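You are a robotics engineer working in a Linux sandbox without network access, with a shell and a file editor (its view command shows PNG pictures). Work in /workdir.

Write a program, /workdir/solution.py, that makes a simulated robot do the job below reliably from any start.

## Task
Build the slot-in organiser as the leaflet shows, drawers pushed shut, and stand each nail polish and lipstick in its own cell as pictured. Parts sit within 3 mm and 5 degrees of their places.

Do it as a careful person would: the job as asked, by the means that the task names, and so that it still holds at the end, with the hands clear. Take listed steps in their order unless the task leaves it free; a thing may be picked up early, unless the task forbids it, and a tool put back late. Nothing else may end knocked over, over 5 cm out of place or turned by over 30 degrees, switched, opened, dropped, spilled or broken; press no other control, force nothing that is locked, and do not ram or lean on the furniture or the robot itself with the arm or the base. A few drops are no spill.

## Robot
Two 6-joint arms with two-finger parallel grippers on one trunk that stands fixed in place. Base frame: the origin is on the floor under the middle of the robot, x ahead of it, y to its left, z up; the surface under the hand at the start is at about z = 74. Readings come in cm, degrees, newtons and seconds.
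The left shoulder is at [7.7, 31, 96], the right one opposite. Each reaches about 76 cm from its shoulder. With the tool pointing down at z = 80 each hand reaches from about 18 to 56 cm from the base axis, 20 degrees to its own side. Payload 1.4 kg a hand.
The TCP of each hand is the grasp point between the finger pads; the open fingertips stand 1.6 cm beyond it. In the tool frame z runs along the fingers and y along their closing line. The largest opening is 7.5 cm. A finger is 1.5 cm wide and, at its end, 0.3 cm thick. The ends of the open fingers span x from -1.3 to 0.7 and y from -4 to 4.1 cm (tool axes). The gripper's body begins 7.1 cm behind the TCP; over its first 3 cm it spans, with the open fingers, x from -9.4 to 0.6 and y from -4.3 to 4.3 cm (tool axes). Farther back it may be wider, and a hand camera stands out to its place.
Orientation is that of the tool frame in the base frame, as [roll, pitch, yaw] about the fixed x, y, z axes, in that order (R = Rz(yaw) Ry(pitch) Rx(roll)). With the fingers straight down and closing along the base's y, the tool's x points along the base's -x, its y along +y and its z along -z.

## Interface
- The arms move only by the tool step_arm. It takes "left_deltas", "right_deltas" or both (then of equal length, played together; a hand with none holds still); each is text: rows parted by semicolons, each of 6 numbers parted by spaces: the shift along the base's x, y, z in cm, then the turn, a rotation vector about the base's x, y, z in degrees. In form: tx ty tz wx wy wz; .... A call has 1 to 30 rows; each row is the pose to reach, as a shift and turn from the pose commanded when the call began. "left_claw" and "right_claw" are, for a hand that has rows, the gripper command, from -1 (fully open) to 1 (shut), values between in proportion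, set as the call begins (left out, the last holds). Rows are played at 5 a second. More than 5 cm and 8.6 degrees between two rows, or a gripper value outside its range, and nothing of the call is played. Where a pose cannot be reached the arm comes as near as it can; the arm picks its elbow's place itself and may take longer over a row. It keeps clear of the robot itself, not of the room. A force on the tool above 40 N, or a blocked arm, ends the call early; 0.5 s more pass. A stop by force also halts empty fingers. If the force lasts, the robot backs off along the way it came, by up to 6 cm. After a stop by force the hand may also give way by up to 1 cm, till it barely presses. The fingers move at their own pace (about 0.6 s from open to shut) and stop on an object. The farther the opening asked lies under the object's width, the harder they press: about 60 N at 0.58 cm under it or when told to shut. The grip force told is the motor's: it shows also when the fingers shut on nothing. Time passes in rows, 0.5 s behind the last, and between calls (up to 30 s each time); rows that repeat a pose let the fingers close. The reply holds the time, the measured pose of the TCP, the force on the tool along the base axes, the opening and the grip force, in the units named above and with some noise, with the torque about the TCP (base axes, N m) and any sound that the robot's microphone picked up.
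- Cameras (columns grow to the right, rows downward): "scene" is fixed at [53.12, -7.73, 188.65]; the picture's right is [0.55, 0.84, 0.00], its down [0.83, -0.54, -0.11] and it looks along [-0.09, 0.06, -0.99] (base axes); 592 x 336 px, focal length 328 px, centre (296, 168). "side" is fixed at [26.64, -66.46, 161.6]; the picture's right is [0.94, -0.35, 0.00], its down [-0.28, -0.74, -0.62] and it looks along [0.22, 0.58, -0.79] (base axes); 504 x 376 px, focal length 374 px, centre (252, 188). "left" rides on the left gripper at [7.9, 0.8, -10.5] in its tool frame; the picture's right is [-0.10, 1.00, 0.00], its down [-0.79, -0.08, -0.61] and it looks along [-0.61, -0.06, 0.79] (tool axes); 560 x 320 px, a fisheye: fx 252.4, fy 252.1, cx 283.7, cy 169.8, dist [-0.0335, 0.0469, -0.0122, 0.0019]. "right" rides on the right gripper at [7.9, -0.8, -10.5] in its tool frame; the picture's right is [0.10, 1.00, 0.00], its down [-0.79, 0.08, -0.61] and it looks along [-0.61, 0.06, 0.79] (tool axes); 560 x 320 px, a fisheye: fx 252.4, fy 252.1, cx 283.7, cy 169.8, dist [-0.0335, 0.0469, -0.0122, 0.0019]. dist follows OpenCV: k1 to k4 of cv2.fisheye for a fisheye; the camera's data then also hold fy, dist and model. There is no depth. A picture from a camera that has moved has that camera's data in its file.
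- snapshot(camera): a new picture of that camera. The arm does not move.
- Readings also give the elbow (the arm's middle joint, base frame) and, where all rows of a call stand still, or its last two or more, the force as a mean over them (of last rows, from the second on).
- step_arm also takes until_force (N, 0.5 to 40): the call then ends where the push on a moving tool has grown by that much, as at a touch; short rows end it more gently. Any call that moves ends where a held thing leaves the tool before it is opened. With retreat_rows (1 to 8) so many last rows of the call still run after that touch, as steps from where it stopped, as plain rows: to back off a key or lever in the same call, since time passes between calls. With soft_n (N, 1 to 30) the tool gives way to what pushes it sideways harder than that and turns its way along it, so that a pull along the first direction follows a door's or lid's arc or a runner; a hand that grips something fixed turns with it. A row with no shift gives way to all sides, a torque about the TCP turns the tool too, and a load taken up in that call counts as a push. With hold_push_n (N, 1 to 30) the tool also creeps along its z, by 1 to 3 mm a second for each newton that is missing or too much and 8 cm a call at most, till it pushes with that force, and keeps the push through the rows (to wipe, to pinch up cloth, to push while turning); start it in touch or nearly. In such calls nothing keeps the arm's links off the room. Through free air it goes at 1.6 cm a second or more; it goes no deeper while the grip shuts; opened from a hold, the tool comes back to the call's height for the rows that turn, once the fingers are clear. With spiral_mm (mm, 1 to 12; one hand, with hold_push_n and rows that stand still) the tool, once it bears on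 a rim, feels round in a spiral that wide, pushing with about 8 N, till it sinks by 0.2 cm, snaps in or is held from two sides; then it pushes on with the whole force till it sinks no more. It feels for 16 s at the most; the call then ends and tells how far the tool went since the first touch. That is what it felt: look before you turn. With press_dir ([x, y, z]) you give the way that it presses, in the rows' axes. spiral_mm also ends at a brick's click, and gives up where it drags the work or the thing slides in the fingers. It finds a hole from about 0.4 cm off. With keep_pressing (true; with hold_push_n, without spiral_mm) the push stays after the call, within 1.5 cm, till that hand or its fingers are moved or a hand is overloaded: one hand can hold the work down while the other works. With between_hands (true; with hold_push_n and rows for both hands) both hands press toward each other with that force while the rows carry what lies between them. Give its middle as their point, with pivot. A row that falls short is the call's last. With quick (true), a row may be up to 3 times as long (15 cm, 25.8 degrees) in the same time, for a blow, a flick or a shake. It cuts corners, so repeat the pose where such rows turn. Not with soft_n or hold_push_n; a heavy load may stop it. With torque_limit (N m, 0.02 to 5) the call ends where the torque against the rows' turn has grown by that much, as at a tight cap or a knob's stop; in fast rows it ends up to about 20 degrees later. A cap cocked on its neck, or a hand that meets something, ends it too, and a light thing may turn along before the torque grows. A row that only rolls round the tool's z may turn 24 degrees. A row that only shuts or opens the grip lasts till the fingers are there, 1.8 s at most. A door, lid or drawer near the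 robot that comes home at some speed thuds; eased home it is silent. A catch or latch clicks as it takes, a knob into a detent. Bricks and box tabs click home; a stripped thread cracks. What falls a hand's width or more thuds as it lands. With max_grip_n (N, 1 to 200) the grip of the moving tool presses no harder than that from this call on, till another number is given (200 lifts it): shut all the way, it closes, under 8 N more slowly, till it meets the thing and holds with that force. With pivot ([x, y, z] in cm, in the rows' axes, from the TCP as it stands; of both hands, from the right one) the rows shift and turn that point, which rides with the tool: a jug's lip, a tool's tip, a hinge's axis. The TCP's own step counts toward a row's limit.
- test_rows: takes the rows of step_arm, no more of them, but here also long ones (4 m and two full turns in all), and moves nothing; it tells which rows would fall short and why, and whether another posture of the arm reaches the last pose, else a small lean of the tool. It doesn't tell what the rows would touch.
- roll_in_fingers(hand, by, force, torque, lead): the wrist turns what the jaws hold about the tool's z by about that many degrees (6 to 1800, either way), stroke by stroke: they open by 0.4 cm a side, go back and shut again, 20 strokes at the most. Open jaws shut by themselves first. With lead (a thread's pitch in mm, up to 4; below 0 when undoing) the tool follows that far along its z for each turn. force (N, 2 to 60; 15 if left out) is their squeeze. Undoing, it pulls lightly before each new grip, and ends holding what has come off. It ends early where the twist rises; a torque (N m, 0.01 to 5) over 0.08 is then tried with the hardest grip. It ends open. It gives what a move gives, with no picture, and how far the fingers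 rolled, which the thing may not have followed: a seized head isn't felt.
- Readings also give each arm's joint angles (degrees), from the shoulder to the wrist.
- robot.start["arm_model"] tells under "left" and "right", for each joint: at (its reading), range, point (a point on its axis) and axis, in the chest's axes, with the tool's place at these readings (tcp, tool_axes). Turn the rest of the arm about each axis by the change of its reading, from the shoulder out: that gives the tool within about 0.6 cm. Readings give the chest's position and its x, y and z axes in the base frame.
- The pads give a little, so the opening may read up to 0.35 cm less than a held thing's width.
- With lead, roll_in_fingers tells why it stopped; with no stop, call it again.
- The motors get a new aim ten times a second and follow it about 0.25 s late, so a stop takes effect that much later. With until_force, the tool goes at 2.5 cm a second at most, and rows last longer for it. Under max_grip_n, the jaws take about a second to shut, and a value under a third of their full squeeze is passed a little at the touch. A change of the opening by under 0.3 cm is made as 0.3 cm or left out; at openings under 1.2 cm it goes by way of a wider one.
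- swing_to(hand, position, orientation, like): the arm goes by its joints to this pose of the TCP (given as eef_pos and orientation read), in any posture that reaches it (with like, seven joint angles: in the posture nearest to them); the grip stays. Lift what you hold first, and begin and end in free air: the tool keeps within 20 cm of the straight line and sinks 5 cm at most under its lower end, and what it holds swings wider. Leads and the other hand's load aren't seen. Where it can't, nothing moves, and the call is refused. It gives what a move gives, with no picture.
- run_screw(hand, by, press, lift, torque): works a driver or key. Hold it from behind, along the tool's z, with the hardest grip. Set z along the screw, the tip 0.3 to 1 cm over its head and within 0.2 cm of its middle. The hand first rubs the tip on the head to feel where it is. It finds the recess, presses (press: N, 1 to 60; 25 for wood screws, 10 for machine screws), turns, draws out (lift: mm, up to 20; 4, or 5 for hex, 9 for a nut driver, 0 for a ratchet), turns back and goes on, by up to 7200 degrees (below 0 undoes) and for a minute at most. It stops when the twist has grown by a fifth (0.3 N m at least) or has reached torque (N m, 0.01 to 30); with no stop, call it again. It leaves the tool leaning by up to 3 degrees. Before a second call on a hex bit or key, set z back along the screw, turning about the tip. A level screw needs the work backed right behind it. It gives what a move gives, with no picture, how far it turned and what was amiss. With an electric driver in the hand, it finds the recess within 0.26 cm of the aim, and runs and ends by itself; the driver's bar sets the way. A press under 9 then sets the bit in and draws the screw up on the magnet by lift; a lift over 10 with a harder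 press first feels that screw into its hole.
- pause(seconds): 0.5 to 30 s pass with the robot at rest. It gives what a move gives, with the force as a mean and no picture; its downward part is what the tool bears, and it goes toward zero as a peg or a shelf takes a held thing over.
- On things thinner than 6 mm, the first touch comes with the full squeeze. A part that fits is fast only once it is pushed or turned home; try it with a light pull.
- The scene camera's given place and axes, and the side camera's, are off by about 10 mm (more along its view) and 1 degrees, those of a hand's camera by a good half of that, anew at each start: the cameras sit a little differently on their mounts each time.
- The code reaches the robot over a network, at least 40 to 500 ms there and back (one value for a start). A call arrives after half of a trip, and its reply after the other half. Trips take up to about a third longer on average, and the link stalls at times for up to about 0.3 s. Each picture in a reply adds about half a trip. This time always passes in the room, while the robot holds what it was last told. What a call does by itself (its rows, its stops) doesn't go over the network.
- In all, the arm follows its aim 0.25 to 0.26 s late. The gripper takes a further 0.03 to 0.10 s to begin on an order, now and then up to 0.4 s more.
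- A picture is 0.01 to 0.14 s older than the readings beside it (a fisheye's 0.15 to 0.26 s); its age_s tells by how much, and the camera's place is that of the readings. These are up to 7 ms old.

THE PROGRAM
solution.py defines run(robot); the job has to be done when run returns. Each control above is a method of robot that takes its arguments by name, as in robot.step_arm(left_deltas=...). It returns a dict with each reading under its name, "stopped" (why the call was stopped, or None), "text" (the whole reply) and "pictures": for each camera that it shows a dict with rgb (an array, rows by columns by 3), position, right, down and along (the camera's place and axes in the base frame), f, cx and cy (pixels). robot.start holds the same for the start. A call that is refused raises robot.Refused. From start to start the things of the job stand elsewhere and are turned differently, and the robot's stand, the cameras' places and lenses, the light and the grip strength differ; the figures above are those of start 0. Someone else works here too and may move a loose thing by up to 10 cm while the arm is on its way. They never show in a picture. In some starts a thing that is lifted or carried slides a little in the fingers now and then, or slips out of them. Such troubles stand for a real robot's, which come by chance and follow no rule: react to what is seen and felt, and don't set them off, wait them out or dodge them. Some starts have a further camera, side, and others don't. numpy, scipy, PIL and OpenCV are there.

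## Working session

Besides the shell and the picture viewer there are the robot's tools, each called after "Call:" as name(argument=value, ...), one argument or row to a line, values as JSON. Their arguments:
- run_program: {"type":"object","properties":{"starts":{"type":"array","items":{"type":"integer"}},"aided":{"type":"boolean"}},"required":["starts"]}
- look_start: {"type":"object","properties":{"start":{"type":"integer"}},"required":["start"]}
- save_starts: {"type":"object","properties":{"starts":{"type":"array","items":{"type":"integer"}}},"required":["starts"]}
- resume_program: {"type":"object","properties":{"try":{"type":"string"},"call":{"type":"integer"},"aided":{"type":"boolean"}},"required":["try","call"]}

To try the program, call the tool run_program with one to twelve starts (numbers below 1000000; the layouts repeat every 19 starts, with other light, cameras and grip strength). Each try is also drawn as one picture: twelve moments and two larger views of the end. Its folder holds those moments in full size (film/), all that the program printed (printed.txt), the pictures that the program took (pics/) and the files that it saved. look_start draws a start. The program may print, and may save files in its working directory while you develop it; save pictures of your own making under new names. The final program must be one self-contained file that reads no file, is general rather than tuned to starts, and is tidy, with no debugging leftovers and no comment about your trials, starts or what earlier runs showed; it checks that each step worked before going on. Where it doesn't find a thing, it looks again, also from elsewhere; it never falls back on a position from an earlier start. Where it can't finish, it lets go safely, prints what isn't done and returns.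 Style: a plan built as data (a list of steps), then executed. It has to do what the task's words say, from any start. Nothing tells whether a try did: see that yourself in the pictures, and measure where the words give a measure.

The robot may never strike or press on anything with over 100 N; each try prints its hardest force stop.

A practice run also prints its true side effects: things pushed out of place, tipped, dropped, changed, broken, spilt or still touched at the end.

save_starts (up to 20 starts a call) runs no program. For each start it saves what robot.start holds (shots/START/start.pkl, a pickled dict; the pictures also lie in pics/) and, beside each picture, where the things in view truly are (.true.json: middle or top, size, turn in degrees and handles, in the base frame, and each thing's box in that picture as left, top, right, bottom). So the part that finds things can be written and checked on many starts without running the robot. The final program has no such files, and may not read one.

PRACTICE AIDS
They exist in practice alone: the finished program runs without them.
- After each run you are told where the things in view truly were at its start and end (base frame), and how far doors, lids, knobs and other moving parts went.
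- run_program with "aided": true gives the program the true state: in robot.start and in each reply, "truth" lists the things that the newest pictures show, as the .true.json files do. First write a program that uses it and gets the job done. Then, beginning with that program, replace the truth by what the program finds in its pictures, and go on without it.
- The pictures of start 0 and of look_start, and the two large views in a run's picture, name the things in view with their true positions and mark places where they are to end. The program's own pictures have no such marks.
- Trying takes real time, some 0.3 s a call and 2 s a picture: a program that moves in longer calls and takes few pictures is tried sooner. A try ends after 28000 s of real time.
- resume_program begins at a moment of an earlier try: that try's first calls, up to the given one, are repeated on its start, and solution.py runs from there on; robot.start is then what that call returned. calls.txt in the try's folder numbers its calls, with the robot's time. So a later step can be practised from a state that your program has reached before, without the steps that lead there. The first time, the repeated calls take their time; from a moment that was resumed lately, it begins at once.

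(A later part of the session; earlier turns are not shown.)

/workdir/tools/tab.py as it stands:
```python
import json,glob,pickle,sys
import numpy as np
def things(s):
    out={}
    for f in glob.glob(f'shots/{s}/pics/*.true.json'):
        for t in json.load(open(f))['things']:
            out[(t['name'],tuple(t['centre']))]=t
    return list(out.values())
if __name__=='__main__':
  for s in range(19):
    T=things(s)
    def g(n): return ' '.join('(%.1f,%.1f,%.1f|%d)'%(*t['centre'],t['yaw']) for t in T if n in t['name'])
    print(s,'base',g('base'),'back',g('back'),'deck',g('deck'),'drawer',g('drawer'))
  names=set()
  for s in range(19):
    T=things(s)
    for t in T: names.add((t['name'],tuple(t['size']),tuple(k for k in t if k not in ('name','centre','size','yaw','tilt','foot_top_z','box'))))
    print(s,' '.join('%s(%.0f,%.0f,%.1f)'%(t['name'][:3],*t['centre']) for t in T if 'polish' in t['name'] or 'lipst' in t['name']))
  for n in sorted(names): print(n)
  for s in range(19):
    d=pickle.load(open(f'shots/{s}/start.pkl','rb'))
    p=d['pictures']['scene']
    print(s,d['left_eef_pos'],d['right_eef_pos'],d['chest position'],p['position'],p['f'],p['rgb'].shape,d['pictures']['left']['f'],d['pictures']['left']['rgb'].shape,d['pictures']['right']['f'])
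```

```bash
cd /workdir && cat src/60_world.py
```

```text
# ----------------------------------------------------------------------------------------------
# What is known of the room, and the robot's moves and looks in it
# ----------------------------------------------------------------------------------------------

TABLE = 74.0
DENSITY = {"wood": 0.65, "white": 1.15, "rose": 1.0}


class Failed(Exception):
    """A step that did not work out."""


class Thing:
    """A part: loose in the room, or riding at a pose on a hand or on the base."""

    def __init__(self, name, shape):
        self.name, self.shape = name, shape
        self.on, self.at, self.spread = None, None, np.zeros(6)
        self.pivot = np.eye(4)
        self.support = self.pieces = 0.0
        low, high = shape.hull
        self.middle = (low + high) / 2
        self.weight = DENSITY.get(shape.material, 0.8) * np.prod(np.diff(shape.boxes, axis=1), -1).sum() / 100
        self.balls = np.vstack([self._filled(b) for b in ([shape.hull] if isinstance(shape, Solid) else shape.boxes)])

    @staticmethod
    def _filled(b):
        radius = min(0.75, (b[1] - b[0]).min() / 2)
        marks = [np.linspace(low + radius, high - radius, math.ceil((high - low - 2 * radius) / 1.6 - 1e-6) + 1)
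                 for low, high in b.T]
        return np.array([(*point, radius) for point in itertools.product(*marks)])

    @property
    def T(self):
        return self.at if self.on is None else self.on.T @ self.at

    @property
    def centre(self):
        return apply(self.T, self.middle)

    def put(self, on, at, spread, pivot=None):
        self.on, self.at, self.spread = on, np.array(at), np.array(spread, float)
        self.pivot = np.eye(4) if pivot is None else pivot


def moved(T, balls):
    return np.c_[apply(T, balls[:, :3]), balls[:, 3]]


def gaps_to_boxes(balls, T, boxes):
    """The distance from each ball to the boxes of something that stands at T."""
    points = apply(inv(T), balls[:, :3])[:, None]
    beyond = np.maximum(boxes[:, 0] - points, points - boxes[:, 1])
    distance = np.linalg.norm(np.maximum(beyond, 0), axis=-1) + np.minimum(beyond.max(-1), 0)
    return distance.min(1) - balls[:, 3]


def gaps_to_balls(a, b):
    return (cdist(a[:, :3], b[:, :3]) - b[:, 3]).min(1) - a[:, 3]


class World:
    def __init__(self, robot):
        self.robot = robot
        self.left, self.right = self.arms = [Arm(name, robot.start) for name in ("left", "right")]
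        self.things = {name: Thing(name, shape) for name, shape in SHAPES.items()}
        self.fixtures, self.top, self.tints, self.scene_shift = [], None, {}, np.zeros(3)
        self.site, self.rack_home, self.kept_free = None, None, []

    def __getitem__(self, name):
        return self.things[name]

    def other(self, arm):
        return self.left if arm is self.right else self.right

    def known(self):
        return [thing for thing in self.things.values() if thing.at is not None]

    def trays(self):
        return [thing for thing in self.known() if thing.shape in (TRAY, RACK)]

    def near(self, point, count=6, reach=22.0):
        """The things that stand next to a point."""
        things = [thing for thing in self.known() if not isinstance(thing.on, Arm)]
        far = {thing: gaps_to_boxes(np.r_[point, 0][None], thing.T, thing.shape.hull[None])[0] for thing in things}
        return [thing for thing in sorted(things, key=far.get)[:count] if far[thing] < reach]

    def floor(self, point):
        """The height of what a thing stands on at a point."""
        on_tray = any((np.abs(apply(inv(tray.T), point)[:2]) < tray.shape.hull[1, :2]).all() for tray in self.trays())
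        return TABLE + TRAY_FLOOR * on_tray

    def on_table(self, points):
        """How far points lie inside the table's edge."""
        return -(points[..., :2] @ self.top[:, :2].T + self.top[:, 2]).max(-1)

    def play(self, arm, readings, push=(0, 0, 0), spot=(0, 0, 0), rest=0, claw=None):
        """Takes a hand through readings, one for each row, while its push changes to the one given."""
        shares = np.r_[np.minimum(1, np.arange(1, len(readings) + 1) / min(len(readings), 5)), np.ones(rest)]
        push, spot = np.array(push, float), np.array(spot, float)
        rows = [arm.command(read, arm.push + share * (push - arm.push), arm.spot + share * (spot - arm.spot))
                for read, share in zip(list(readings) + [readings[-1]] * rest, shares)]
        arm.push, arm.spot, arm.aim = push, spot, readings[-1]
        for first in range(0, len(rows), 30):
            self._send(arm, rows[first:first + 30], claw)

    def _send(self, arm, rows, claw):
        deltas = [np.r_[T[:3, 3] - arm.sent[:3, 3], rotvec(T[:3, :3] @ arm.sent[:3, :3].T)] for T in rows]
        arguments = {arm.name + "_deltas": ";".join(" ".join(f"{v:.4f}" for v in row) for row in deltas)}
        if claw is not None:
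            arguments[arm.name + "_claw"] = claw
        reply = self.robot.step_arm(**arguments)
        for each in self.arms:
            each.take(reply)
        arm.sent = rows[-1]
        if reply["stopped"] or "as far as the arm can" in reply["text"]:
            arm.aim, arm.push, arm.trim = arm.read.copy(), np.zeros(3), np.zeros(3)
            arm.sent = arm.read.copy() if reply["stopped"] else arm.command(arm.read, arm.push, arm.spot)
            raise Failed(reply["stopped"] or f"the {arm.name} arm could not go on")

    def move(self, arm, poses, pace=1.0, turning=4.0, rest=2, **pushing):
        """Moves a hand through true poses, on straight lines."""
        self.play(arm, paced(arm.aim, [arm.reading(T) for T in poses], pace, turning), rest=rest, **pushing)

    def glide(self, arm, poses, pace=1.0, turning=4.0):
        """Moves a hand through free air, and learns by how much it misses its aim."""
        self.move(arm, poses, pace, turning, rest=3)
        arm.trim = np.clip(arm.trim + 0.5 * (arm.aim[:3, 3] - arm.read[:3, 3]), -1, 1)

    def grip(self, arm, opening):
        """Sets the fingers to an opening; at 0 they shut on what is between them."""
        if not opening or abs(opening - arm.opening) > 0.3:
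            claw = float(np.clip(1 - 2 * opening / 7.55, -1, 1))
            self.play(arm, [arm.aim], arm.push, arm.spot, rest=1 if opening else 3, claw=claw)

    def picture(self, camera, balance=False):
        picture = Picture(self.robot.snapshot(camera=camera)["pictures"][camera])
        if balance:
            self.tints.setdefault(camera, []).extend(table_tint(picture))
        if self.tints.get(camera):
            picture.rgb /= np.median(self.tints[camera], 0)
        return picture

    def calibrate(self, arm, pictures):
        """Finds where a hand's camera sits, from the outline of its fingers at given openings."""
        node, tool, fit = Node(arm.given_mount), Node(np.eye(4)), Fit()
        fit.tie(node, None, arm.given_mount, [0.55, 0.55, 0.55, 0.45, 0.45, 0.45])
        for picture, opening in pictures:
            fit.see(Body(picture, node), [Body(Fingers(opening), tool)])
        fit.sweep(40).sweep(10).refine()
        arm.mount = node.T
        return fit.support()[0] > 0.8

    def gaps(self, balls, but=()):
        """For each ball the distance (up to 5) to the table, the fixtures and the things that no hand holds."""
        least = np.minimum(balls[:, 2] - balls[:, 3] - TABLE, 5.0)
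        for thing in self.known() + self.fixtures:
            if thing not in but and not isinstance(thing.on, Arm):
                T = thing.T
                close = gaps_to_boxes(balls, T, thing.shape.hull[None]) < least
                least[close] = np.minimum(least[close], gaps_to_boxes(balls[close], T, thing.shape.boxes))
        return least

    def look(self, arms, things, balance=False):
        """Takes a picture with each of these hands and fits the hands and these things to them."""
        pictures = {}
        for arm in arms:
            pictures[arm] = self.picture(arm.name, balance)
            arm.read = pictures[arm].T @ inv(arm.given_mount)
        return Sight(self, pictures, things).fit()


class Sight:
    """Pictures of the hands' cameras taken at one moment, and what they tell about hands and things."""

    def __init__(self, world, pictures, things):
        self.world, self.things = world, [thing for thing in things if thing.at is not None]
        self.nodes = {each: Node(each.T) for each in world.arms + world.known()}
        self.views = {arm: Body(picture, self.nodes[arm], arm.mount) for arm, picture in pictures.items()}
        self.bodies = {thing: Body(thing.shape, self.nodes[thing]) for thing in world.known()}
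        near = [thing for thing in world.known() if thing not in self.things
                and any(np.linalg.norm(thing.centre - other.centre) < 22 for other in self.things)]
        self.screens = [self.bodies[thing] for thing in near]
        self.screens += [Body(Gripper(arm.opening), self.nodes[arm]) for arm in world.arms]
        self.last = None

    def _see(self, fit, arms, things):
        rest = [self.bodies[thing] for thing in self.things if thing not in things]
        for arm in arms:
            fit.see(self.views[arm], [self.bodies[thing] for thing in things], rest + self.screens)
        return fit

    def _carry(self, parent):
        for thing in self.bodies:
            if thing.on is parent:
                self.nodes[thing].T = self.nodes[parent].T @ thing.at
                self._carry(thing)

    def _tie(self, fit, thing):
        fit.tie(self.nodes[thing], self.nodes.get(thing.on), thing.at, thing.spread, thing.pivot)

    def fit(self):
        """Sweeps for each hand, then for each uncertain thing, refines all together and takes the result over."""
        standing = [thing for thing in self.things if not isinstance(thing.on, Arm)]
        loose = min([thing.spread[:2].max() for thing in standing if thing.on is None], default=0.0)
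        for arm in self.views:
            spread = arm.spread() + rotated(np.diag([loose, loose, 0, 0, 0, loose * 2]) ** 2, arm.read[:3, :3].T)
            size = math.sqrt(np.diag(spread) @ [1, 1, 1, 0.1, 0.1, 0.1] / 3)
            if size > 0.1:
                fit = Fit()
                fit.tie(self.nodes[arm], None, arm.T, spread)
                self._see(fit, [arm], standing).sweep(min(45, round(8 + 30 * size)))
                self._carry(arm)
        for thing in self.things:
            size = thing.spread[:3].max() + 0.1 * thing.spread[3:].max()
            if size > 0.35 and (isinstance(thing.on, Arm) or len(self.things) > 1):
                fit = Fit()
                self._tie(fit, thing)
                self._see(fit, self.views, [thing]).sweep(min(30, round(6 + 20 * size)), 600)
                self._carry(thing)
        self.last = fit = Fit()
        for arm in self.views:
            fit.tie(self.nodes[arm], None, arm.T, arm.spread())
        for thing in self.things:
            self._tie(fit, thing)
        self._see(fit, self.views, self.things).refine()
        for thing in self.things:
            thing.support, thing.pieces = fit.support(self.bodies[thing])
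        return self

    def sure(self, thing, support=0.55, pieces=15):
        return thing.support > support and thing.pieces > pieces

    def adopt(self):
        """Takes over the hands, and the things that were well seen."""
        for arm in self.views:
            arm.learn(self.nodes[arm].T, self.last.doubt(self.nodes[arm]))
        for thing in filter(self.sure, self.things):
            node = self.nodes[thing]
            thing.at = node.T if thing.on is None else inv(self.nodes[thing.on].T) @ node.T
            if thing.on is None:
                left = np.sqrt(np.diag(self.last.doubt(node)))
                thing.spread = np.minimum(thing.spread, np.maximum(left, [0.1, 0.1, 0.03, 0.1, 0.1, 0.4]))
        return self
```

```bash
cd /workdir && cat src/65_find.py tools/tf.py
```

```text
# ----------------------------------------------------------------------------------------------
# Finding things in a whole picture
# ----------------------------------------------------------------------------------------------

WORK_AREA = box(20, 85, -80, 70, 0, 0)[:, :2]
TABLE_COLOUR = np.array([138.0, 150.0, 147.0], np.float32)


def table_tint(picture):
    """How the table's colour in a picture differs from its true one; nothing if little of the table shows."""
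    spots = apply(inv(picture.T), list(itertools.product(range(38, 80), range(-70, 70), [TABLE])))
    pixels = picture.project(spots)
    colours = picture.colours(pixels[picture.inside(pixels) & (spots[:, 2] > 1)])
    colours = colours[(colours.max(1) > 80) & (colours[:, 0] < 1.15 * colours[:, 1])]
    if len(colours) < 500:
        return []
    usual = np.median(colours, 0)
    for _ in range(6):
        ratio = np.log((colours + 1) / (usual + 1))
        level = ratio.mean(1)
        weight = np.exp(-((ratio - level[:, None]) ** 2).sum(1) / 0.06**2 - (level / 0.35) ** 2) + 1e-9
        usual = weight @ colours / weight.sum()
    return [(usual / TABLE_COLOUR).astype(np.float32)]


def disc(radius):
    return cv2.getStructuringElement(cv2.MORPH_ELLIPSE, (2 * radius + 1,) * 2)


class Search:
    """One picture taken from a known place, and the parts of it that are hidden or already accounted for."""

    def __init__(self, world, picture, T):
        self.world, self.picture, self.T, self.back = world, picture, T, inv(T)
        self.view = Body(picture, Node(T))
        self.pixels = np.stack(np.meshgrid(*map(np.arange, picture.size)), -1)
        ground = self.ground(self.pixels, TABLE + 2)[..., :2]
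        self.area = picture.inside(self.pixels, 1) & ((ground > WORK_AREA[0]) & (ground < WORK_AREA[1])).all(-1)
        self.screens = [Body(Gripper(arm.opening), Node(arm.T)) for arm in world.arms]
        self.hidden, self.taken = ~picture.inside(self.pixels, 1), np.zeros(self.area.shape, bool)
        for arm, screen in zip(world.arms, self.screens):
            for lump in screen.what.lumps:
                self.hidden |= self.mask(apply(arm.T, lump.points), 2)
            for ball in arm.balls(arm.T, arm.opening):
                if ball[3] > 2 and np.linalg.norm(ball[:3] - T[:3, 3]) > 18:
                    self.hidden |= self.mask(ball[:3] + 0.75 * ball[3] * corners(box(-1, 1, -1, 1, -1, 1)))

    def ground(self, pixels, height):
        """Where the rays of pixels meet a level plane."""
        rays = self.picture.rays(pixels) @ self.T[:3, :3].T
        return self.T[:3, 3] + rays * (height - self.T[2, 3]) / np.minimum(rays[..., 2:], -0.05)

    def figure(self, points):
        """The outline, in pixels, of the convex body round points of the room."""
        P = apply(self.back, points)
        if self.picture.fisheye:
            P = ((P[:, None] + P) / 2).reshape(-1, 3)
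        P = P[P[:, 2] > 0.5]
        return cv2.convexHull(self.picture.project(P).astype(np.float32))[:, 0] if len(P) > 2 else None

    def mask(self, points, wider=0):
        mask, figure = np.zeros(self.area.shape, np.uint8), self.figure(points)
        if figure is not None:
            cv2.fillConvexPoly(mask, np.rint(np.clip(figure, -3000, 3000)).astype(np.int32), 1)
        return cv2.dilate(mask, disc(wider)) > 0

    def claim(self, thing):
        points = thing.shape.skin if isinstance(thing.shape, Round) else corners(thing.shape.hull)
        self.taken |= self.mask(apply(thing.T, points), 1)

    def from_above(self, image, height):
        """An image of the picture laid out on a level plane: one cell for each centimetre of x and y."""
        spots = np.stack(np.meshgrid(np.arange(100), np.arange(200) - 100, [height], indexing="ij"), -1)[:, :, 0]
        P = apply(self.back, spots)
        pixels = self.picture.project(P)
        shown = self.picture.inside(pixels, 1) & (P[..., 2] > 1)
        return np.uint8(shown & (self.picture.colours(pixels, np.float32(image * ~self.hidden)) > 0.5))

    def table(self):
        """The cells of the table that show bare."""
        bare = cv2.morphologyEx(self.from_above(likeness("table", self.picture.rgb), TABLE), cv2.MORPH_OPEN, disc(1))
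        patches, count = ndimage.label(bare)
        large = 1 + np.flatnonzero(ndimage.sum(bare, patches, range(1, count + 1)) > 150)
        return np.argwhere(np.isin(patches, large)) - (0, 100)

    def fixtures(self):
        """Boxes round the large pale things on the table."""
        rgb = self.picture.rgb
        pale = (rgb.max(-1) > 100) & (likeness("table", rgb) < 0.3) & (likeness("wood", rgb) < 0.6) & ~self.taken
        cells = self.from_above(pale & (likeness("rose", rgb) < 0.5), TABLE + 3)
        cells *= self.world.on_table(np.moveaxis(np.indices(cells.shape), 0, -1) - (0, 100)) > 2
        cells = cv2.morphologyEx(cv2.morphologyEx(cells, cv2.MORPH_OPEN, disc(1)), cv2.MORPH_CLOSE, disc(2))
        found = []
        for outline in cv2.findContours(cells, cv2.RETR_EXTERNAL, cv2.CHAIN_APPROX_SIMPLE)[0]:
            if cv2.contourArea(outline) > 150:
                (x, y), size, yaw = cv2.minAreaRect(np.float32(outline[:, 0, ::-1] - (0, 100)))
                found.append(Thing("fixture", Solid("white", [slab(size[0] + 2, size[1] + 2, 0, 12)], spacing=5)))
                found[-1].put(None, flat(x, y, TABLE, yaw), np.zeros(6))
        return found

    def guesses(self, thing, stances):
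        """Poses at which the thing's figure fills a patch of its colour, the best first, with their merits."""
        unknown = self.hidden | self.taken
        like = seeds = np.float32(likeness(thing.shape.material, self.picture.rgb) * ~unknown)
        if thing.shape.material == "dark":
            like = np.float32((1 - likeness("table", self.picture.rgb)) * ~unknown)
        inner = np.where(unknown, np.float32(0.4), like)
        patches, _ = ndimage.label(ndimage.binary_dilation((seeds > 0.5) & self.area))
        found = []
        for index, place in enumerate(ndimage.find_objects(patches), 1):
            patch = self.pixels[place][(patches[place] == index) & (seeds[place] > 0.5)]
            for stance, yaws in stances:
                found += self._laid(thing, stance, yaws, patch, inner, like)
        return sorted(found, key=lambda guess: -guess[0])

    def _laid(self, thing, stance, yaws, patch, inner, like):
        middle = apply(stance, thing.shape.skin.mean(0))
        centre = self.ground(patch.mean(0), TABLE + middle[2])
        rim = max(2, round(0.8 * self.picture.f[0] / np.linalg.norm(centre - self.T[:3, 3])))
        found = []
        for yaw in yaws:
            T = flat(*centre, yaw) @ pose(-middle) @ stance
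            figure = self.figure(apply(T, thing.shape.skin))
            if figure is None or not 0.15 < len(patch) / (cv2.contourArea(figure) + 1) < 8:
                continue
            corner = np.floor(figure.min(0)).astype(int) - rim
            size = np.ceil(figure.max(0)).astype(int) + rim + 1 - corner
            stencil = np.zeros(size[::-1], np.uint8)
            cv2.fillConvexPoly(stencil, np.rint((figure - corner) * 16).astype(np.int32), 1, shift=4)
            ring = cv2.dilate(stencil, disc(rim)) - stencil
            play = np.abs(np.ptp(patch, axis=0) - np.ptp(figure, axis=0)).astype(int) // 2 + 2 * rim + size // 6
            merit = 0
            for image, kernel, sign in ((inner, cv2.erode(stencil, np.ones((2, 2))), 1), (like, ring, -1)):
                window = cv2.warpAffine(image, np.c_[np.eye(2), play - corner], tuple((size + 2 * play).tolist()))
                merit += sign * cv2.matchTemplate(window, np.float32(kernel / max(1, kernel.sum())), cv2.TM_CCORR)
            _, best, _, at = cv2.minMaxLoc(merit)
            found.append((best, pose(self.ground(patch.mean(0) + at - play, centre[2]) - centre) @ T))
        return found

    def fitted(self, thing, T):
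        """A resting pose drawn onto the picture's edges, and the share of its edges that the picture bears out."""
        if thing.shape.material != "dark":
            middle = apply(T, thing.middle)
            rise = self.world.floor(middle) - TABLE
            T = pose((middle - self.T[:3, 3]) * rise / (middle[2] - self.T[2, 3])) @ T
        node, fit = Node(T), Fit()
        fit.tie(node, None, T, [0.6, 0.6, 0.02, 0.1, 0.1, 5], pose(thing.middle, T[:3, :3].T))
        fit.see(self.view, [Body(thing.shape, node)], self.screens)
        fit.sweep(8, 300).refine()
        return node.T, fit.support()[0]

    def find(self, thing, stances):
        """The best pose for a thing with its merit (2 at best), or None."""
        tried = []
        for merit, T in self.guesses(thing, stances)[:12]:
            if merit > 0.3 and len(tried) < 4 and all(max(apart(T, U) / np.array([2, 25])) > 1 for _, U in tried):
                T, support = self.fitted(thing, T)
                tried.append((merit + support, T))
        return max(tried, key=lambda each: each[0], default=None)

    def sample(self, thing, T, points):
        """The colours at points of a thing that stands at T, or None if they are mostly out of sight."""
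        P = apply(self.back @ T, points)
        pixels = self.picture.project(P)
        shown = self.picture.inside(pixels) & (P[:, 2] > 1) & ~thing.shape.hides(apply(inv(T), self.T[:3, 3]), points)
        shown &= self.picture.colours(pixels, np.float32(self.hidden)) < 0.1
        for other in self.world.near(T[:3, 3]):
            if other is not thing:
                shown &= ~other.shape.hides(apply(inv(other.T), self.T[:3, 3]), apply(inv(other.T) @ T, points))
        return self.picture.colours(pixels[shown]) if shown.mean() > 0.3 else None

    def facing(self, thing, T):
        """How well the picture agrees that a thing faces as it does at T, by its knob, label or groove; 0 if these
        are out of sight."""
        along = np.linspace(-1, 1, 21)[:, None] * (1, 0, 0)
        if thing.shape is DRAWER:
            knob = self.sample(thing, T, 0.4 * along + (0, -4.55, 2.92))
            return 0.0 if knob is None else likeness("wood", knob).mean() - 0.3
        if thing.shape is DECK:
            mark, plain = 2.6 * along + (0, -4.72, 2.3), 1.5 * along + (5.5 * np.sign(along + 1e-6)) + (0, 0, 0)
            plain = plain * (1, 0, 0) + (0, -4.72, 2.3)
        else:
            mark, plain = (8 * along + (0, y, BASE_TOP + 0.02) for y in (GROOVE_Y, GROOVE_Y + 1.2))
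        mark, plain = self.sample(thing, T, mark), self.sample(thing, T, plain)
        return 0.0 if mark is None or plain is None else 0.85 - np.median(mark[:, 0]) / np.median(plain[:, 0])
from core import *
from tab import things
class Rb: pass
for s in map(int,sys.argv[1:]):
    rb=Rb(); rb.start=pickle.load(open(f'shots/{s}/start.pkl','rb')); w=World(rb)
    p=Picture(rb.start['pictures']['scene']); p.rgb/=table_tint(p)[0]; t0=time.time()
    S=Search(w,p,p.T); I=np.eye(4); out=[]; tr=things(s); im=cv2.resize(np.clip(p.rgb*(1-.6*S.hidden[...,None]),0,255).astype(np.uint8)[:,:,::-1],None,fx=1.5,fy=1.5)
    cells=S.table(); H=ConvexHull(cells); w.top=H.equations
    draw=lambda P,c=(0,0,255):cv2.polylines(im,[np.rint((S.figure(P)+.17)*1.5).astype(np.int32)],True,c,1)
    draw(np.c_[cells[H.vertices],np.full(len(H.vertices),74)],(0,255,0))
    for n,x in w.things.items():
        sh=x.shape
        if n in RAILS: continue
        if n=='deck':
            for f in S.fixtures(): draw(apply(f.T,f.shape.skin),(255,0,0)); S.claim(f)
            S.taken[:]=False
            for f in S.fixtures(): pass
        r=S.find(x,[(I,[0] if isinstance(sh,Round) else range(0,90 if sh is DRAWER else 180,10))])
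        if r is None: out.append(n+' NONE'); continue
        x.put(None,r[1],np.ones(6)); S.claim(x)
        out.append('%s %.2f'%(n[:4],r[0])); draw(apply(x.T,sh.skin))
        if sh in (BASE,DECK,DRAWER):
            t=min([t for t in tr if n.split()[-1] in t['name']],key=lambda t:np.linalg.norm(np.array(t['centre'])-x.centre)); 
            Ts=[x.T@about((0,.79*(sh is DRAWER),0),(0,0,a)) for a in range(0,360,90 if sh is DRAWER else 180)]; Ts.sort(key=lambda T:abs(wrap(yaw_of(T)-t['yaw'])))
            out.append(str(np.round([S.facing(x,T) for T in Ts],1)).replace(' ',''))
    print(s,'%.1fs'%(time.time()-t0),*out); cv2.imwrite(f'v/f{s}.png',im)
```

```bash
cd /workdir && cat tools/devkit.py tools/devlog.py tools/core.py tools/rl.py tools/build.py tools/mont.py tools/tab.py exp/e1.py; cat shots/0/pics/*scene*.true.json | head -60
```

```text
np.set_printoptions(precision=2,suppress=True,linewidth=190)
import time as _time
def overlay(fit,view,sc=2):
    im=cv2.resize(np.clip(view.what.rgb,0,255).astype(np.uint8)[:,:,::-1],None,fx=sc,fy=sc,interpolation=cv2.INTER_CUBIC)
    for e in fit.edges:
        if e.view is not view: continue
        d,s=e.nearest(0.8); px=view.what.project(apply(inv(view.T)@e.body.T,e.p))
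        for q,dd,ss in zip(px,d,s):
            cv2.circle(im,tuple(np.rint(((q+.5)*sc-.5)*16).astype(int).tolist()),14,(0,200,0) if abs(dd)<1 and ss>.2 else (0,0,255),-1,cv2.LINE_AA,4)
    return im[::-1,::-1].copy() if view.what.fisheye else im
_n=[0]
_fit0=Sight.fit
def _fit(self):
    t=_time.process_time(); _fit0(self); _n[0]+=1; t=_time.process_time()-t
    try:
        ims=[overlay(self.last,v) for v in self.views.values()]
        cv2.imwrite('L%03d.jpg'%_n[0],np.vstack(ims),[1,85])
    except Exception as e: print('overlay',e)
    print(' L%d c%d %.1fs'%(_n[0],self.world.robot.n,t),' '.join('%s%s'%(a.name[0],offset(a.T,self.nodes[a].T)) for a in self.views),'|',' '.join('%s %.2f/%d'%(x.name[:7],x.support,x.pieces) for x in self.things))
    return self
Sight.fit=_fit
def truthT(t):
    return flat(t['centre'][0],t['centre'][1],t['foot_top_z'][0],t['yaw'])
def truth_list(r):
    t=r.get('truth',[]); return t['things'] if isinstance(t,dict) else t
def from_truth(w,r):
    S={'organiser base':BASE,'back panel':BACK,'side panel':SIDE,'small drawer':DRAWER,'top deck':DECK,'long divider':LONG,'short divider':SHORT,
       'teal nail polish':polish(175),'yellow nail polish':polish(50),'blue nail polish':polish(228),'green nail polish':polish(105),'red lipstick':lipstick(355)}
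    for t in truth_list(r):
        n=t['name']; k=n
        while k in w.things: k+='+'
        w.things[k]=x=Thing(k,S[n]); x.put(None,truthT(t),[.15,.15,.03,.1,.1,1])
def tell(w,*names):
    r=w.robot.snapshot(camera='scene')
    print('  TRUTH',[(t['name'][:8],t['centre'],t['yaw'],t['tilt']) for t in truth_list(r) if any(n in t['name'] for n in names)])
_play0=World.play
def _play(self,rows,claw=None,**o):
    ok=_play0(self,rows,claw,**o); r=self.robot.last
    extra=[l for l in r['text'].split('\n') if l and not l.startswith(('time_s','left_','right_','chest','left joints','right joints'))]
    if VERBOSE or extra or not ok:
      for a,p in rows.items():
        print('  c%d t%.0f %s n%d at %s lag %s %s F %s w %.2f/%.0f'%(self.robot.n,r['time_s'],a.name[0],len(p),a.read[:3,3],a.read[:3,3]-p[-1][:3,3],rotvec(a.read[:3,:3]@p[-1][:3,:3].T).round(1),a.force.round(0),a.opening,a.squeeze),r['stopped'] or '',*extra)
    return ok
World.play=_play
VERBOSE=True


import pickle as _pickle, atexit as _atexit
class Logged:
    def __init__(self, robot):
        self._r = robot; self.start = robot.start; self.Refused = robot.Refused
        self._f = open('log.pkl', 'wb'); self.n = 0; self.last = robot.start
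        self.put(('start', {}, robot.start))
    def put(self, x):
        _pickle.dump(x, self._f); self._f.flush()
    def __getattr__(self, name):
        f = getattr(self._r, name)
        def call(**kw):
            self.n += 1
            r = f(**kw)
            self.last = r
            q = dict(r)
            q['pictures'] = {c: {k: v for k, v in p.items() if k != 'rgb'} for c, p in r.get('pictures', {}).items()}
            self.put((name, kw, q))
            return r
        return call
import sys,pickle,glob,time; sys.path.insert(0,'/workdir/tools')
for _f in sorted(glob.glob('/workdir/src/*.py')): exec(compile(open(_f).read(),_f,'exec'))
from rl import *
np.set_printoptions(precision=3,suppress=True,linewidth=170)
def toolT(r,h): return pose(r[h+'_eef_pos'],Rotation.from_euler('xyz',r[h+'_orientation'],degrees=True).as_matrix())
def overlay(fit,view,sc=3,rot180=True,crop=None):
    im=cv2.resize(np.clip(view.what.rgb,0,255).astype(np.uint8)[:,:,::-1],None,fx=sc,fy=sc,interpolation=cv2.INTER_CUBIC)
    pts=[]
    for e in fit.edges:
        if e.view is not view: continue
        d,s=e.nearest(0.8); px=view.what.project(apply(inv(view.T)@e.body.T,e.p)); pts.append(px)
        for q,dd,ss in zip(px,d,s):
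            ok=abs(dd)<1 and ss>.2
            cv2.circle(im,tuple(np.rint(((q+.5)*sc-.5)*16).astype(int).tolist()),20 if sc<4 else 28,(0,200,0) if ok else (0,0,255),-1,cv2.LINE_AA,4)
    if crop and pts:
        P=np.vstack(pts); lo=np.maximum(P.min(0)-crop,0)*sc; hi=(P.max(0)+crop)*sc
        im=im[int(lo[1]):int(hi[1]),int(lo[0]):int(hi[0])]
    return im[::-1,::-1].copy() if rot180 else im
def sheet(ims,cols,out='v/a.png'):
    H=max(i.shape[0] for i in ims);W=max(i.shape[1] for i in ims)
    ims=[np.pad(i,((0,H-i.shape[0]),(0,W-i.shape[1]),(0,0))) for i in ims]
    while len(ims)%cols: ims.append(ims[0]*0)
    cv2.imwrite(out,np.vstack([np.hstack(ims[i:i+cols]) for i in range(0,len(ims),cols)]))
import pickle,cv2,json,numpy as np
def load(D):
    out=[];f=open(D+'/log.pkl','rb')
    while True:
        try: out.append(pickle.load(f))
        except EOFError: break
    return out
def picdata(D,n,cam):
    d=json.load(open(f'{D}/pics/{n:03d}_{cam}.json')); d['rgb']=cv2.imread(f'{D}/pics/{n:03d}_{cam}.png')[:,:,::-1]
    return d
def plot(series,out,W=1500,h=170):
    ims=[]
    cols=[(200,0,0),(0,0,220),(0,150,0),(0,140,200),(150,0,150)]
    for name,ys in series:
        im=np.full((h,W,3),255,np.uint8); lo=min(np.nanmin(y) for y in ys); hi=max(np.nanmax(y) for y in ys)+1e-9
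        if lo<0<hi: cv2.line(im,(0,int(h-8-(0-lo)/(hi-lo)*(h-16))),(W,int(h-8-(0-lo)/(hi-lo)*(h-16))),(200,200,200))
        for y,c in zip(ys,cols):
            pts=np.c_[np.linspace(60,W-10,len(y)),h-8-(np.array(y)-lo)/(hi-lo)*(h-16)].astype(np.int32)
            cv2.polylines(im,[pts],False,c,1,cv2.LINE_AA)
            for p in pts: cv2.circle(im,tuple(int(x) for x in p),2,c,-1)
        cv2.putText(im,'%.2f'%hi,(2,14),0,.45,(0,0,0));cv2.putText(im,'%.2f'%lo,(2,h-4),0,.45,(0,0,0));cv2.putText(im,name,(2,h//2),0,.5,(0,0,0)); im[-1]=0
        ims.append(im)
    cv2.imwrite(out,np.vstack(ims))
import glob,os
def picfiles(D,L=None):
    L=L or load(D)
    fs=sorted((f for f in glob.glob(D+'/pics/*.png') if not os.path.basename(f).startswith('000_')),key=lambda f:int(os.path.basename(f).split('_')[0]))
    ns=[n for n,(name,kw,r) in enumerate(L) if name=='snapshot']
    return dict(zip(ns,fs[len(fs)-len(ns):] if len(fs)>=len(ns) else fs))
def getpic(D,L,n,files=None):
    files=files or picfiles(D,L)
    cam=L[n][1]['camera']; d=dict(L[n][2]['pictures'][cam]); d['rgb']=cv2.imread(files[n])[:,:,::-1]
    return d
def reading(L,n):
    while 'time_s' not in L[n][2]: n-=1
    return L[n][2]
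"""build.py [experiment.py]: joins src/*.py (and a dev script) into solution.py"""
import sys,glob
s=''.join(open(f).read() for f in sorted(glob.glob('/workdir/src/*.py')))
if len(sys.argv)>1:
    s+='\n\n'+open('/workdir/tools/devlog.py').read()+open('/workdir/tools/devkit.py').read()
    for f in sys.argv[1:]: s+='\n'+open(f).read()
compile(s,'solution.py','exec')
open('/workdir/solution.py','w').write(s); print(len(s.split('\n')),'lines')
import sys,cv2,numpy as np
# usage: mont.py out scale cols rot files...
out,sc,cols,rot=sys.argv[1],float(sys.argv[2]),int(sys.argv[3]),int(sys.argv[4])
ims=[]
for f in sys.argv[5:]:
    im=cv2.imread(f)
    if im is None: continue
    if rot: im=im[::-1,::-1].copy()
    im=cv2.resize(im,None,fx=sc,fy=sc,interpolation=cv2.INTER_CUBIC if sc>1 else cv2.INTER_AREA)
    cv2.putText(im,f.split('/')[-1][:-4],(5,18),0,0.55,(0,255,255),2)
    ims.append(im)
H=max(i.shape[0] for i in ims);W=max(i.shape[1] for i in ims)
ims=[np.pad(i,((0,H-i.shape[0]),(0,W-i.shape[1]),(0,0))) for i in ims]
while len(ims)%cols: ims.append(ims[0]*0)
cv2.imwrite(out,np.vstack([np.hstack(ims[i:i+cols]) for i in range(0,len(ims),cols)]))
import json,glob,pickle,sys
import numpy as np
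def things(s):
    out={}
    for f in glob.glob(f'shots/{s}/pics/*.true.json'):
        for t in json.load(open(f))['things']:
            out[(t['name'],tuple(t['centre']))]=t
    return list(out.values())
if __name__=='__main__':
  for s in range(19):
    T=things(s)
    def g(n): return ' '.join('(%.1f,%.1f,%.1f|%d)'%(*t['centre'],t['yaw']) for t in T if n in t['name'])
    print(s,'base',g('base'),'back',g('back'),'deck',g('deck'),'drawer',g('drawer'))
  names=set()
  for s in range(19):
    T=things(s)
    for t in T: names.add((t['name'],tuple(t['size']),tuple(k for k in t if k not in ('name','centre','size','yaw','tilt','foot_top_z','box'))))
    print(s,' '.join('%s(%.0f,%.0f,%.1f)'%(t['name'][:3],*t['centre']) for t in T if 'polish' in t['name'] or 'lipst' in t['name']))
  for n in sorted(names): print(n)
  for s in range(19):
    d=pickle.load(open(f'shots/{s}/start.pkl','rb'))
    p=d['pictures']['scene']
    print(s,d['left_eef_pos'],d['right_eef_pos'],d['chest position'],p['position'],p['f'],p['rgb'].shape,d['pictures']['left']['f'],d['pictures']['left']['rgb'].shape,d['pictures']['right']['f'])
def grasp(point,yaw,lean=0,slant=0):
    return pose(point)@turn(z=yaw)@turn(x=slant)@turn(y=lean)@DOWN@shift(z=-TIP)
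def go(w,a,T,**k):
    assert a.slack(a.reading(T))>0,('unreach',T)
    return w.move(a,a.swung(a.T,T),3,7,3,**k)
def best(a,T,points,yaws,leans,slants,lift=2,wl=.3):
    c=[(abs(s)+wl*abs(l),p,y,l,s) for p in points for y in yaws for l in leans for s in slants]
    G=np.array([T@grasp(*x[1:]) for x in c]); ok=np.minimum(a.slack(G),a.slack(shift(z=lift)@G))>1
    return min((x for x,o in zip(c,ok) if o),key=lambda x:x[0])[1:]
def backed(a,T,d,up=0):
    T=shift(z=up)@T@shift(z=-d)
    for l in range(0,40,2):
        if a.slack(a.outward(T,l))>1: return a.outward(T,l)
def run(robot):
    robot=Logged(robot); w=World(robot); from_truth(w,robot.start); L,R=w.arms
    for a in w.arms: print(w.calibrate(a,[(Picture(robot.start['pictures'][a.name]),a.opening)]),offset(a.given_mount,a.mount))
    base=w.things['organiser base']; back=w.things['back panel']
    # the back panel
    rack=[t for t in w.known() if 'panel' in t.name or 'divider' in t.name]
    p,y,l,s=best(L,back.T,[(0,0,5.1)],(0,180),range(-15,16,5),range(-40,41,2)); print('grasp',p,y,l,s)
    g=grasp(p,y,l,s)
    go(w,L,backed(L,back.T@g,5,4)); w.look([L],rack).adopt(); tell(w,'back')
    w.grip(L,2.6)
    w.move(L,[backed(L,back.T@g,2.5)]); w.look([L],rack).adopt()
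    w.move(L,[back.T@g]); w.look([L],rack).adopt(); print('off',offset(back.T@g,L.T))
    w.settle(L,w.nudged(L,back.T@g),.6); w.look([L],rack).adopt(); print('off',offset(back.T@g,L.T))
    w.grip(L,0,6,6); w.look([L],rack); tell(w,'back')
    T0=L.T
    for z in (.5,1,1.5,2.5):
        w.move(L,[shift(z=z)@T0],.3); w.picture('left'); tell(w,'back')
    w.grip(L,0,200,4); tell(w,'back')
    back.put(L,inv(grasp(p,y,l,0)),[.2,.05,.25,.5,3,.5],pose(p)); L.holds=back
    w.move(L,[backed(L,L.T,3,2)]); w.look([L],rack).adopt(); print('grip',offset(inv(grasp(p,y,l,0)),back.at))
    tell(w,'back')
    # the base
    p,y,l,s=best(R,base.T,[(0,0,1.65),(0,-3,1.65),(0,2,1.65)],(90,-90),range(-40,41,5),range(-30,31,2),wl=.1); print('grasp',p,y,l,s)
    g=grasp(p,y,l,s)
    go(w,R,backed(R,base.T@g,4,5)); tell(w,'base'); from_t=[t for t in truth_list(robot.last) if 'base' in t['name']]
    if from_t: base.at=truthT(from_t[0])
    w.look([R],[base]).adopt(); w.grip(R,1.6)
    w.move(R,[shift(z=1.2)@base.T@g]); w.look([R],[base]).adopt(); print('off',offset(base.T@g,R.T))
    A=w.nudged(R,shift(z=-.2)@base.T@g); w.play({R:paced(R.aim,[A],.3,2)+[A]*2}); w.look([R],[base]).adopt(); print('off',offset(base.T@g,R.T))
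    w.grip(R,0,200,3); w.look([R],[base]).adopt(); print('off',offset(base.T@g,R.T)); tell(w,'base')
    c=base.T[:3,3]; goal=shift(-7,-2,0)@about(c,(0,0,-40))@base.T
    w.move(R,[goal@g],1,3); base.at=R.T@inv(g); base.spread[:]=[.6,.6,.3,1,1,4]; w.look([R],[base]).adopt(); print('base off',offset(goal,base.T)); tell(w,'base')
    w.move(R,[shift(z=2)@R.T],.5); tell(w,'base'); w.picture('right')
    w.move(R,[shift(z=-2)@R.T],.5); w.grip(R,2); tell(w,'base','back')
{"time_s": 0.0, "things": [{"name": "organiser base", "centre": [51.7, -5.2, 75.0], "size": [21.4, 11.6, 2.0], "yaw": 14.0, "tilt": 0, "foot_top_z": [74.0, 76.0], "box": [268, 163, 335, 229]}, {"name": "back panel", "centre": [63.7, 26.5, 77.5], "size": [20.2, 0.6, 6.0], "yaw": -90.0, "tilt": 0, "foot_top_z": [74.5, 80.5], "box": [372, 158, 426, 192]}, {"name": "side panel", "centre": [59.3, 32.8, 77.5], "size": [9.8, 0.6, 6.0], "yaw": -90.0, "tilt": 0, "foot_top_z": [74.5, 80.5], "box": [392, 145, 421, 164]}, {"name": "side panel", "centre": [59.3, 20.2, 77.5], "size": [9.8, 0.6, 6.0], "yaw": -90.0, "tilt": 0, "foot_top_z": [74.5, 80.5], "box": [362, 165, 391, 183]}, {"name": "small drawer", "centre": [47.7, -30.5, 76.7], "size": [8.2, 9.8, 4.4], "yaw": -90.0, "tilt": 0, "foot_top_z": [74.5, 78.9], "box": [216, 212, 251, 245]}, {"name": "small drawer", "centre": [47.7, -42.5, 76.7], "size": [8.2, 9.8, 4.4], "yaw": -90.0, "tilt": 0, "foot_top_z": [74.5, 78.9], "box": [185, 231, 221, 265]}, {"name": "top deck", "centre": [60.5, -36.5, 76.2], "size": [21.4, 11.6, 3.4], "yaw": -90.0, "tilt": 0, "foot_top_z": [74.5, 77.9], "box": [203, 236, 274, 300]}, {"name": "long divider", "centre": [54.9, 26.5, 76.0], "size": [17.7, 0.4, 3.0], "yaw": -90.0, "tilt": 0, "foot_top_z": [74.5, 77.5], "box": [361, 140, 405, 169]},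 {"name": "short divider", "centre": [50.7, 32.5, 76.0], "size": [8.3, 0.4, 3.0], "yaw": -90.0, "tilt": 0, "foot_top_z": [74.5, 77.5], "box": [379, 128, 401, 143]}, {"name": "short divider", "centre": [50.7, 20.5, 76.0], "size": [8.3, 0.4, 3.0], "yaw": -90.0, "tilt": 0, "foot_top_z": [74.5, 77.5], "box": [351, 146, 373, 161]}, {"name": "short divider", "centre": [46.5, 26.5, 76.0], "size": [8.3, 0.4, 3.0], "yaw": -90.0, "tilt": 0, "foot_top_z": [74.5, 77.5], "box": [359, 127, 380, 142]}, {"name": "teal nail polish", "centre": [33.6, -36.9, 78.0], "size": [3.1, 3.0, 8.0], "yaw": 130.0, "tilt": 0, "foot_top_z": [74.0, 82.0], "box": [188, 197, 202, 206]}, {"name": "yellow nail polish", "centre": [41.2, -21.6, 78.0], "size": [3.1, 3.0, 8.0], "yaw": -24.0, "tilt": 0, "foot_top_z": [74.0, 82.0], "box": [240, 191, 250, 200]}, {"name": "blue nail polish", "centre": [33.9, -42.9, 78.0], "size": [3.1, 3.0, 8.0], "yaw": -93.0, "tilt": 0, "foot_top_z": [74.0, 82.0], "box": [173, 207, 188, 216]}, {"name": "green nail polish", "centre": [39.7, -37.6, 78.5], "size": [3.1, 3.0, 8.0], "yaw": -81.0, "tilt": 0, "foot_top_z": [74.5, 82.5], "box": [196, 213, 209, 222]}, {"name": "red lipstick", "centre": [55.0, 12.0, 77.7], "size": [2.2, 2.2, 7.4], "yaw": 39.0, "tilt": 0, "foot_top_z": [74.0, 81.4], "box": [344, 172, 354, 181]}]}
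```

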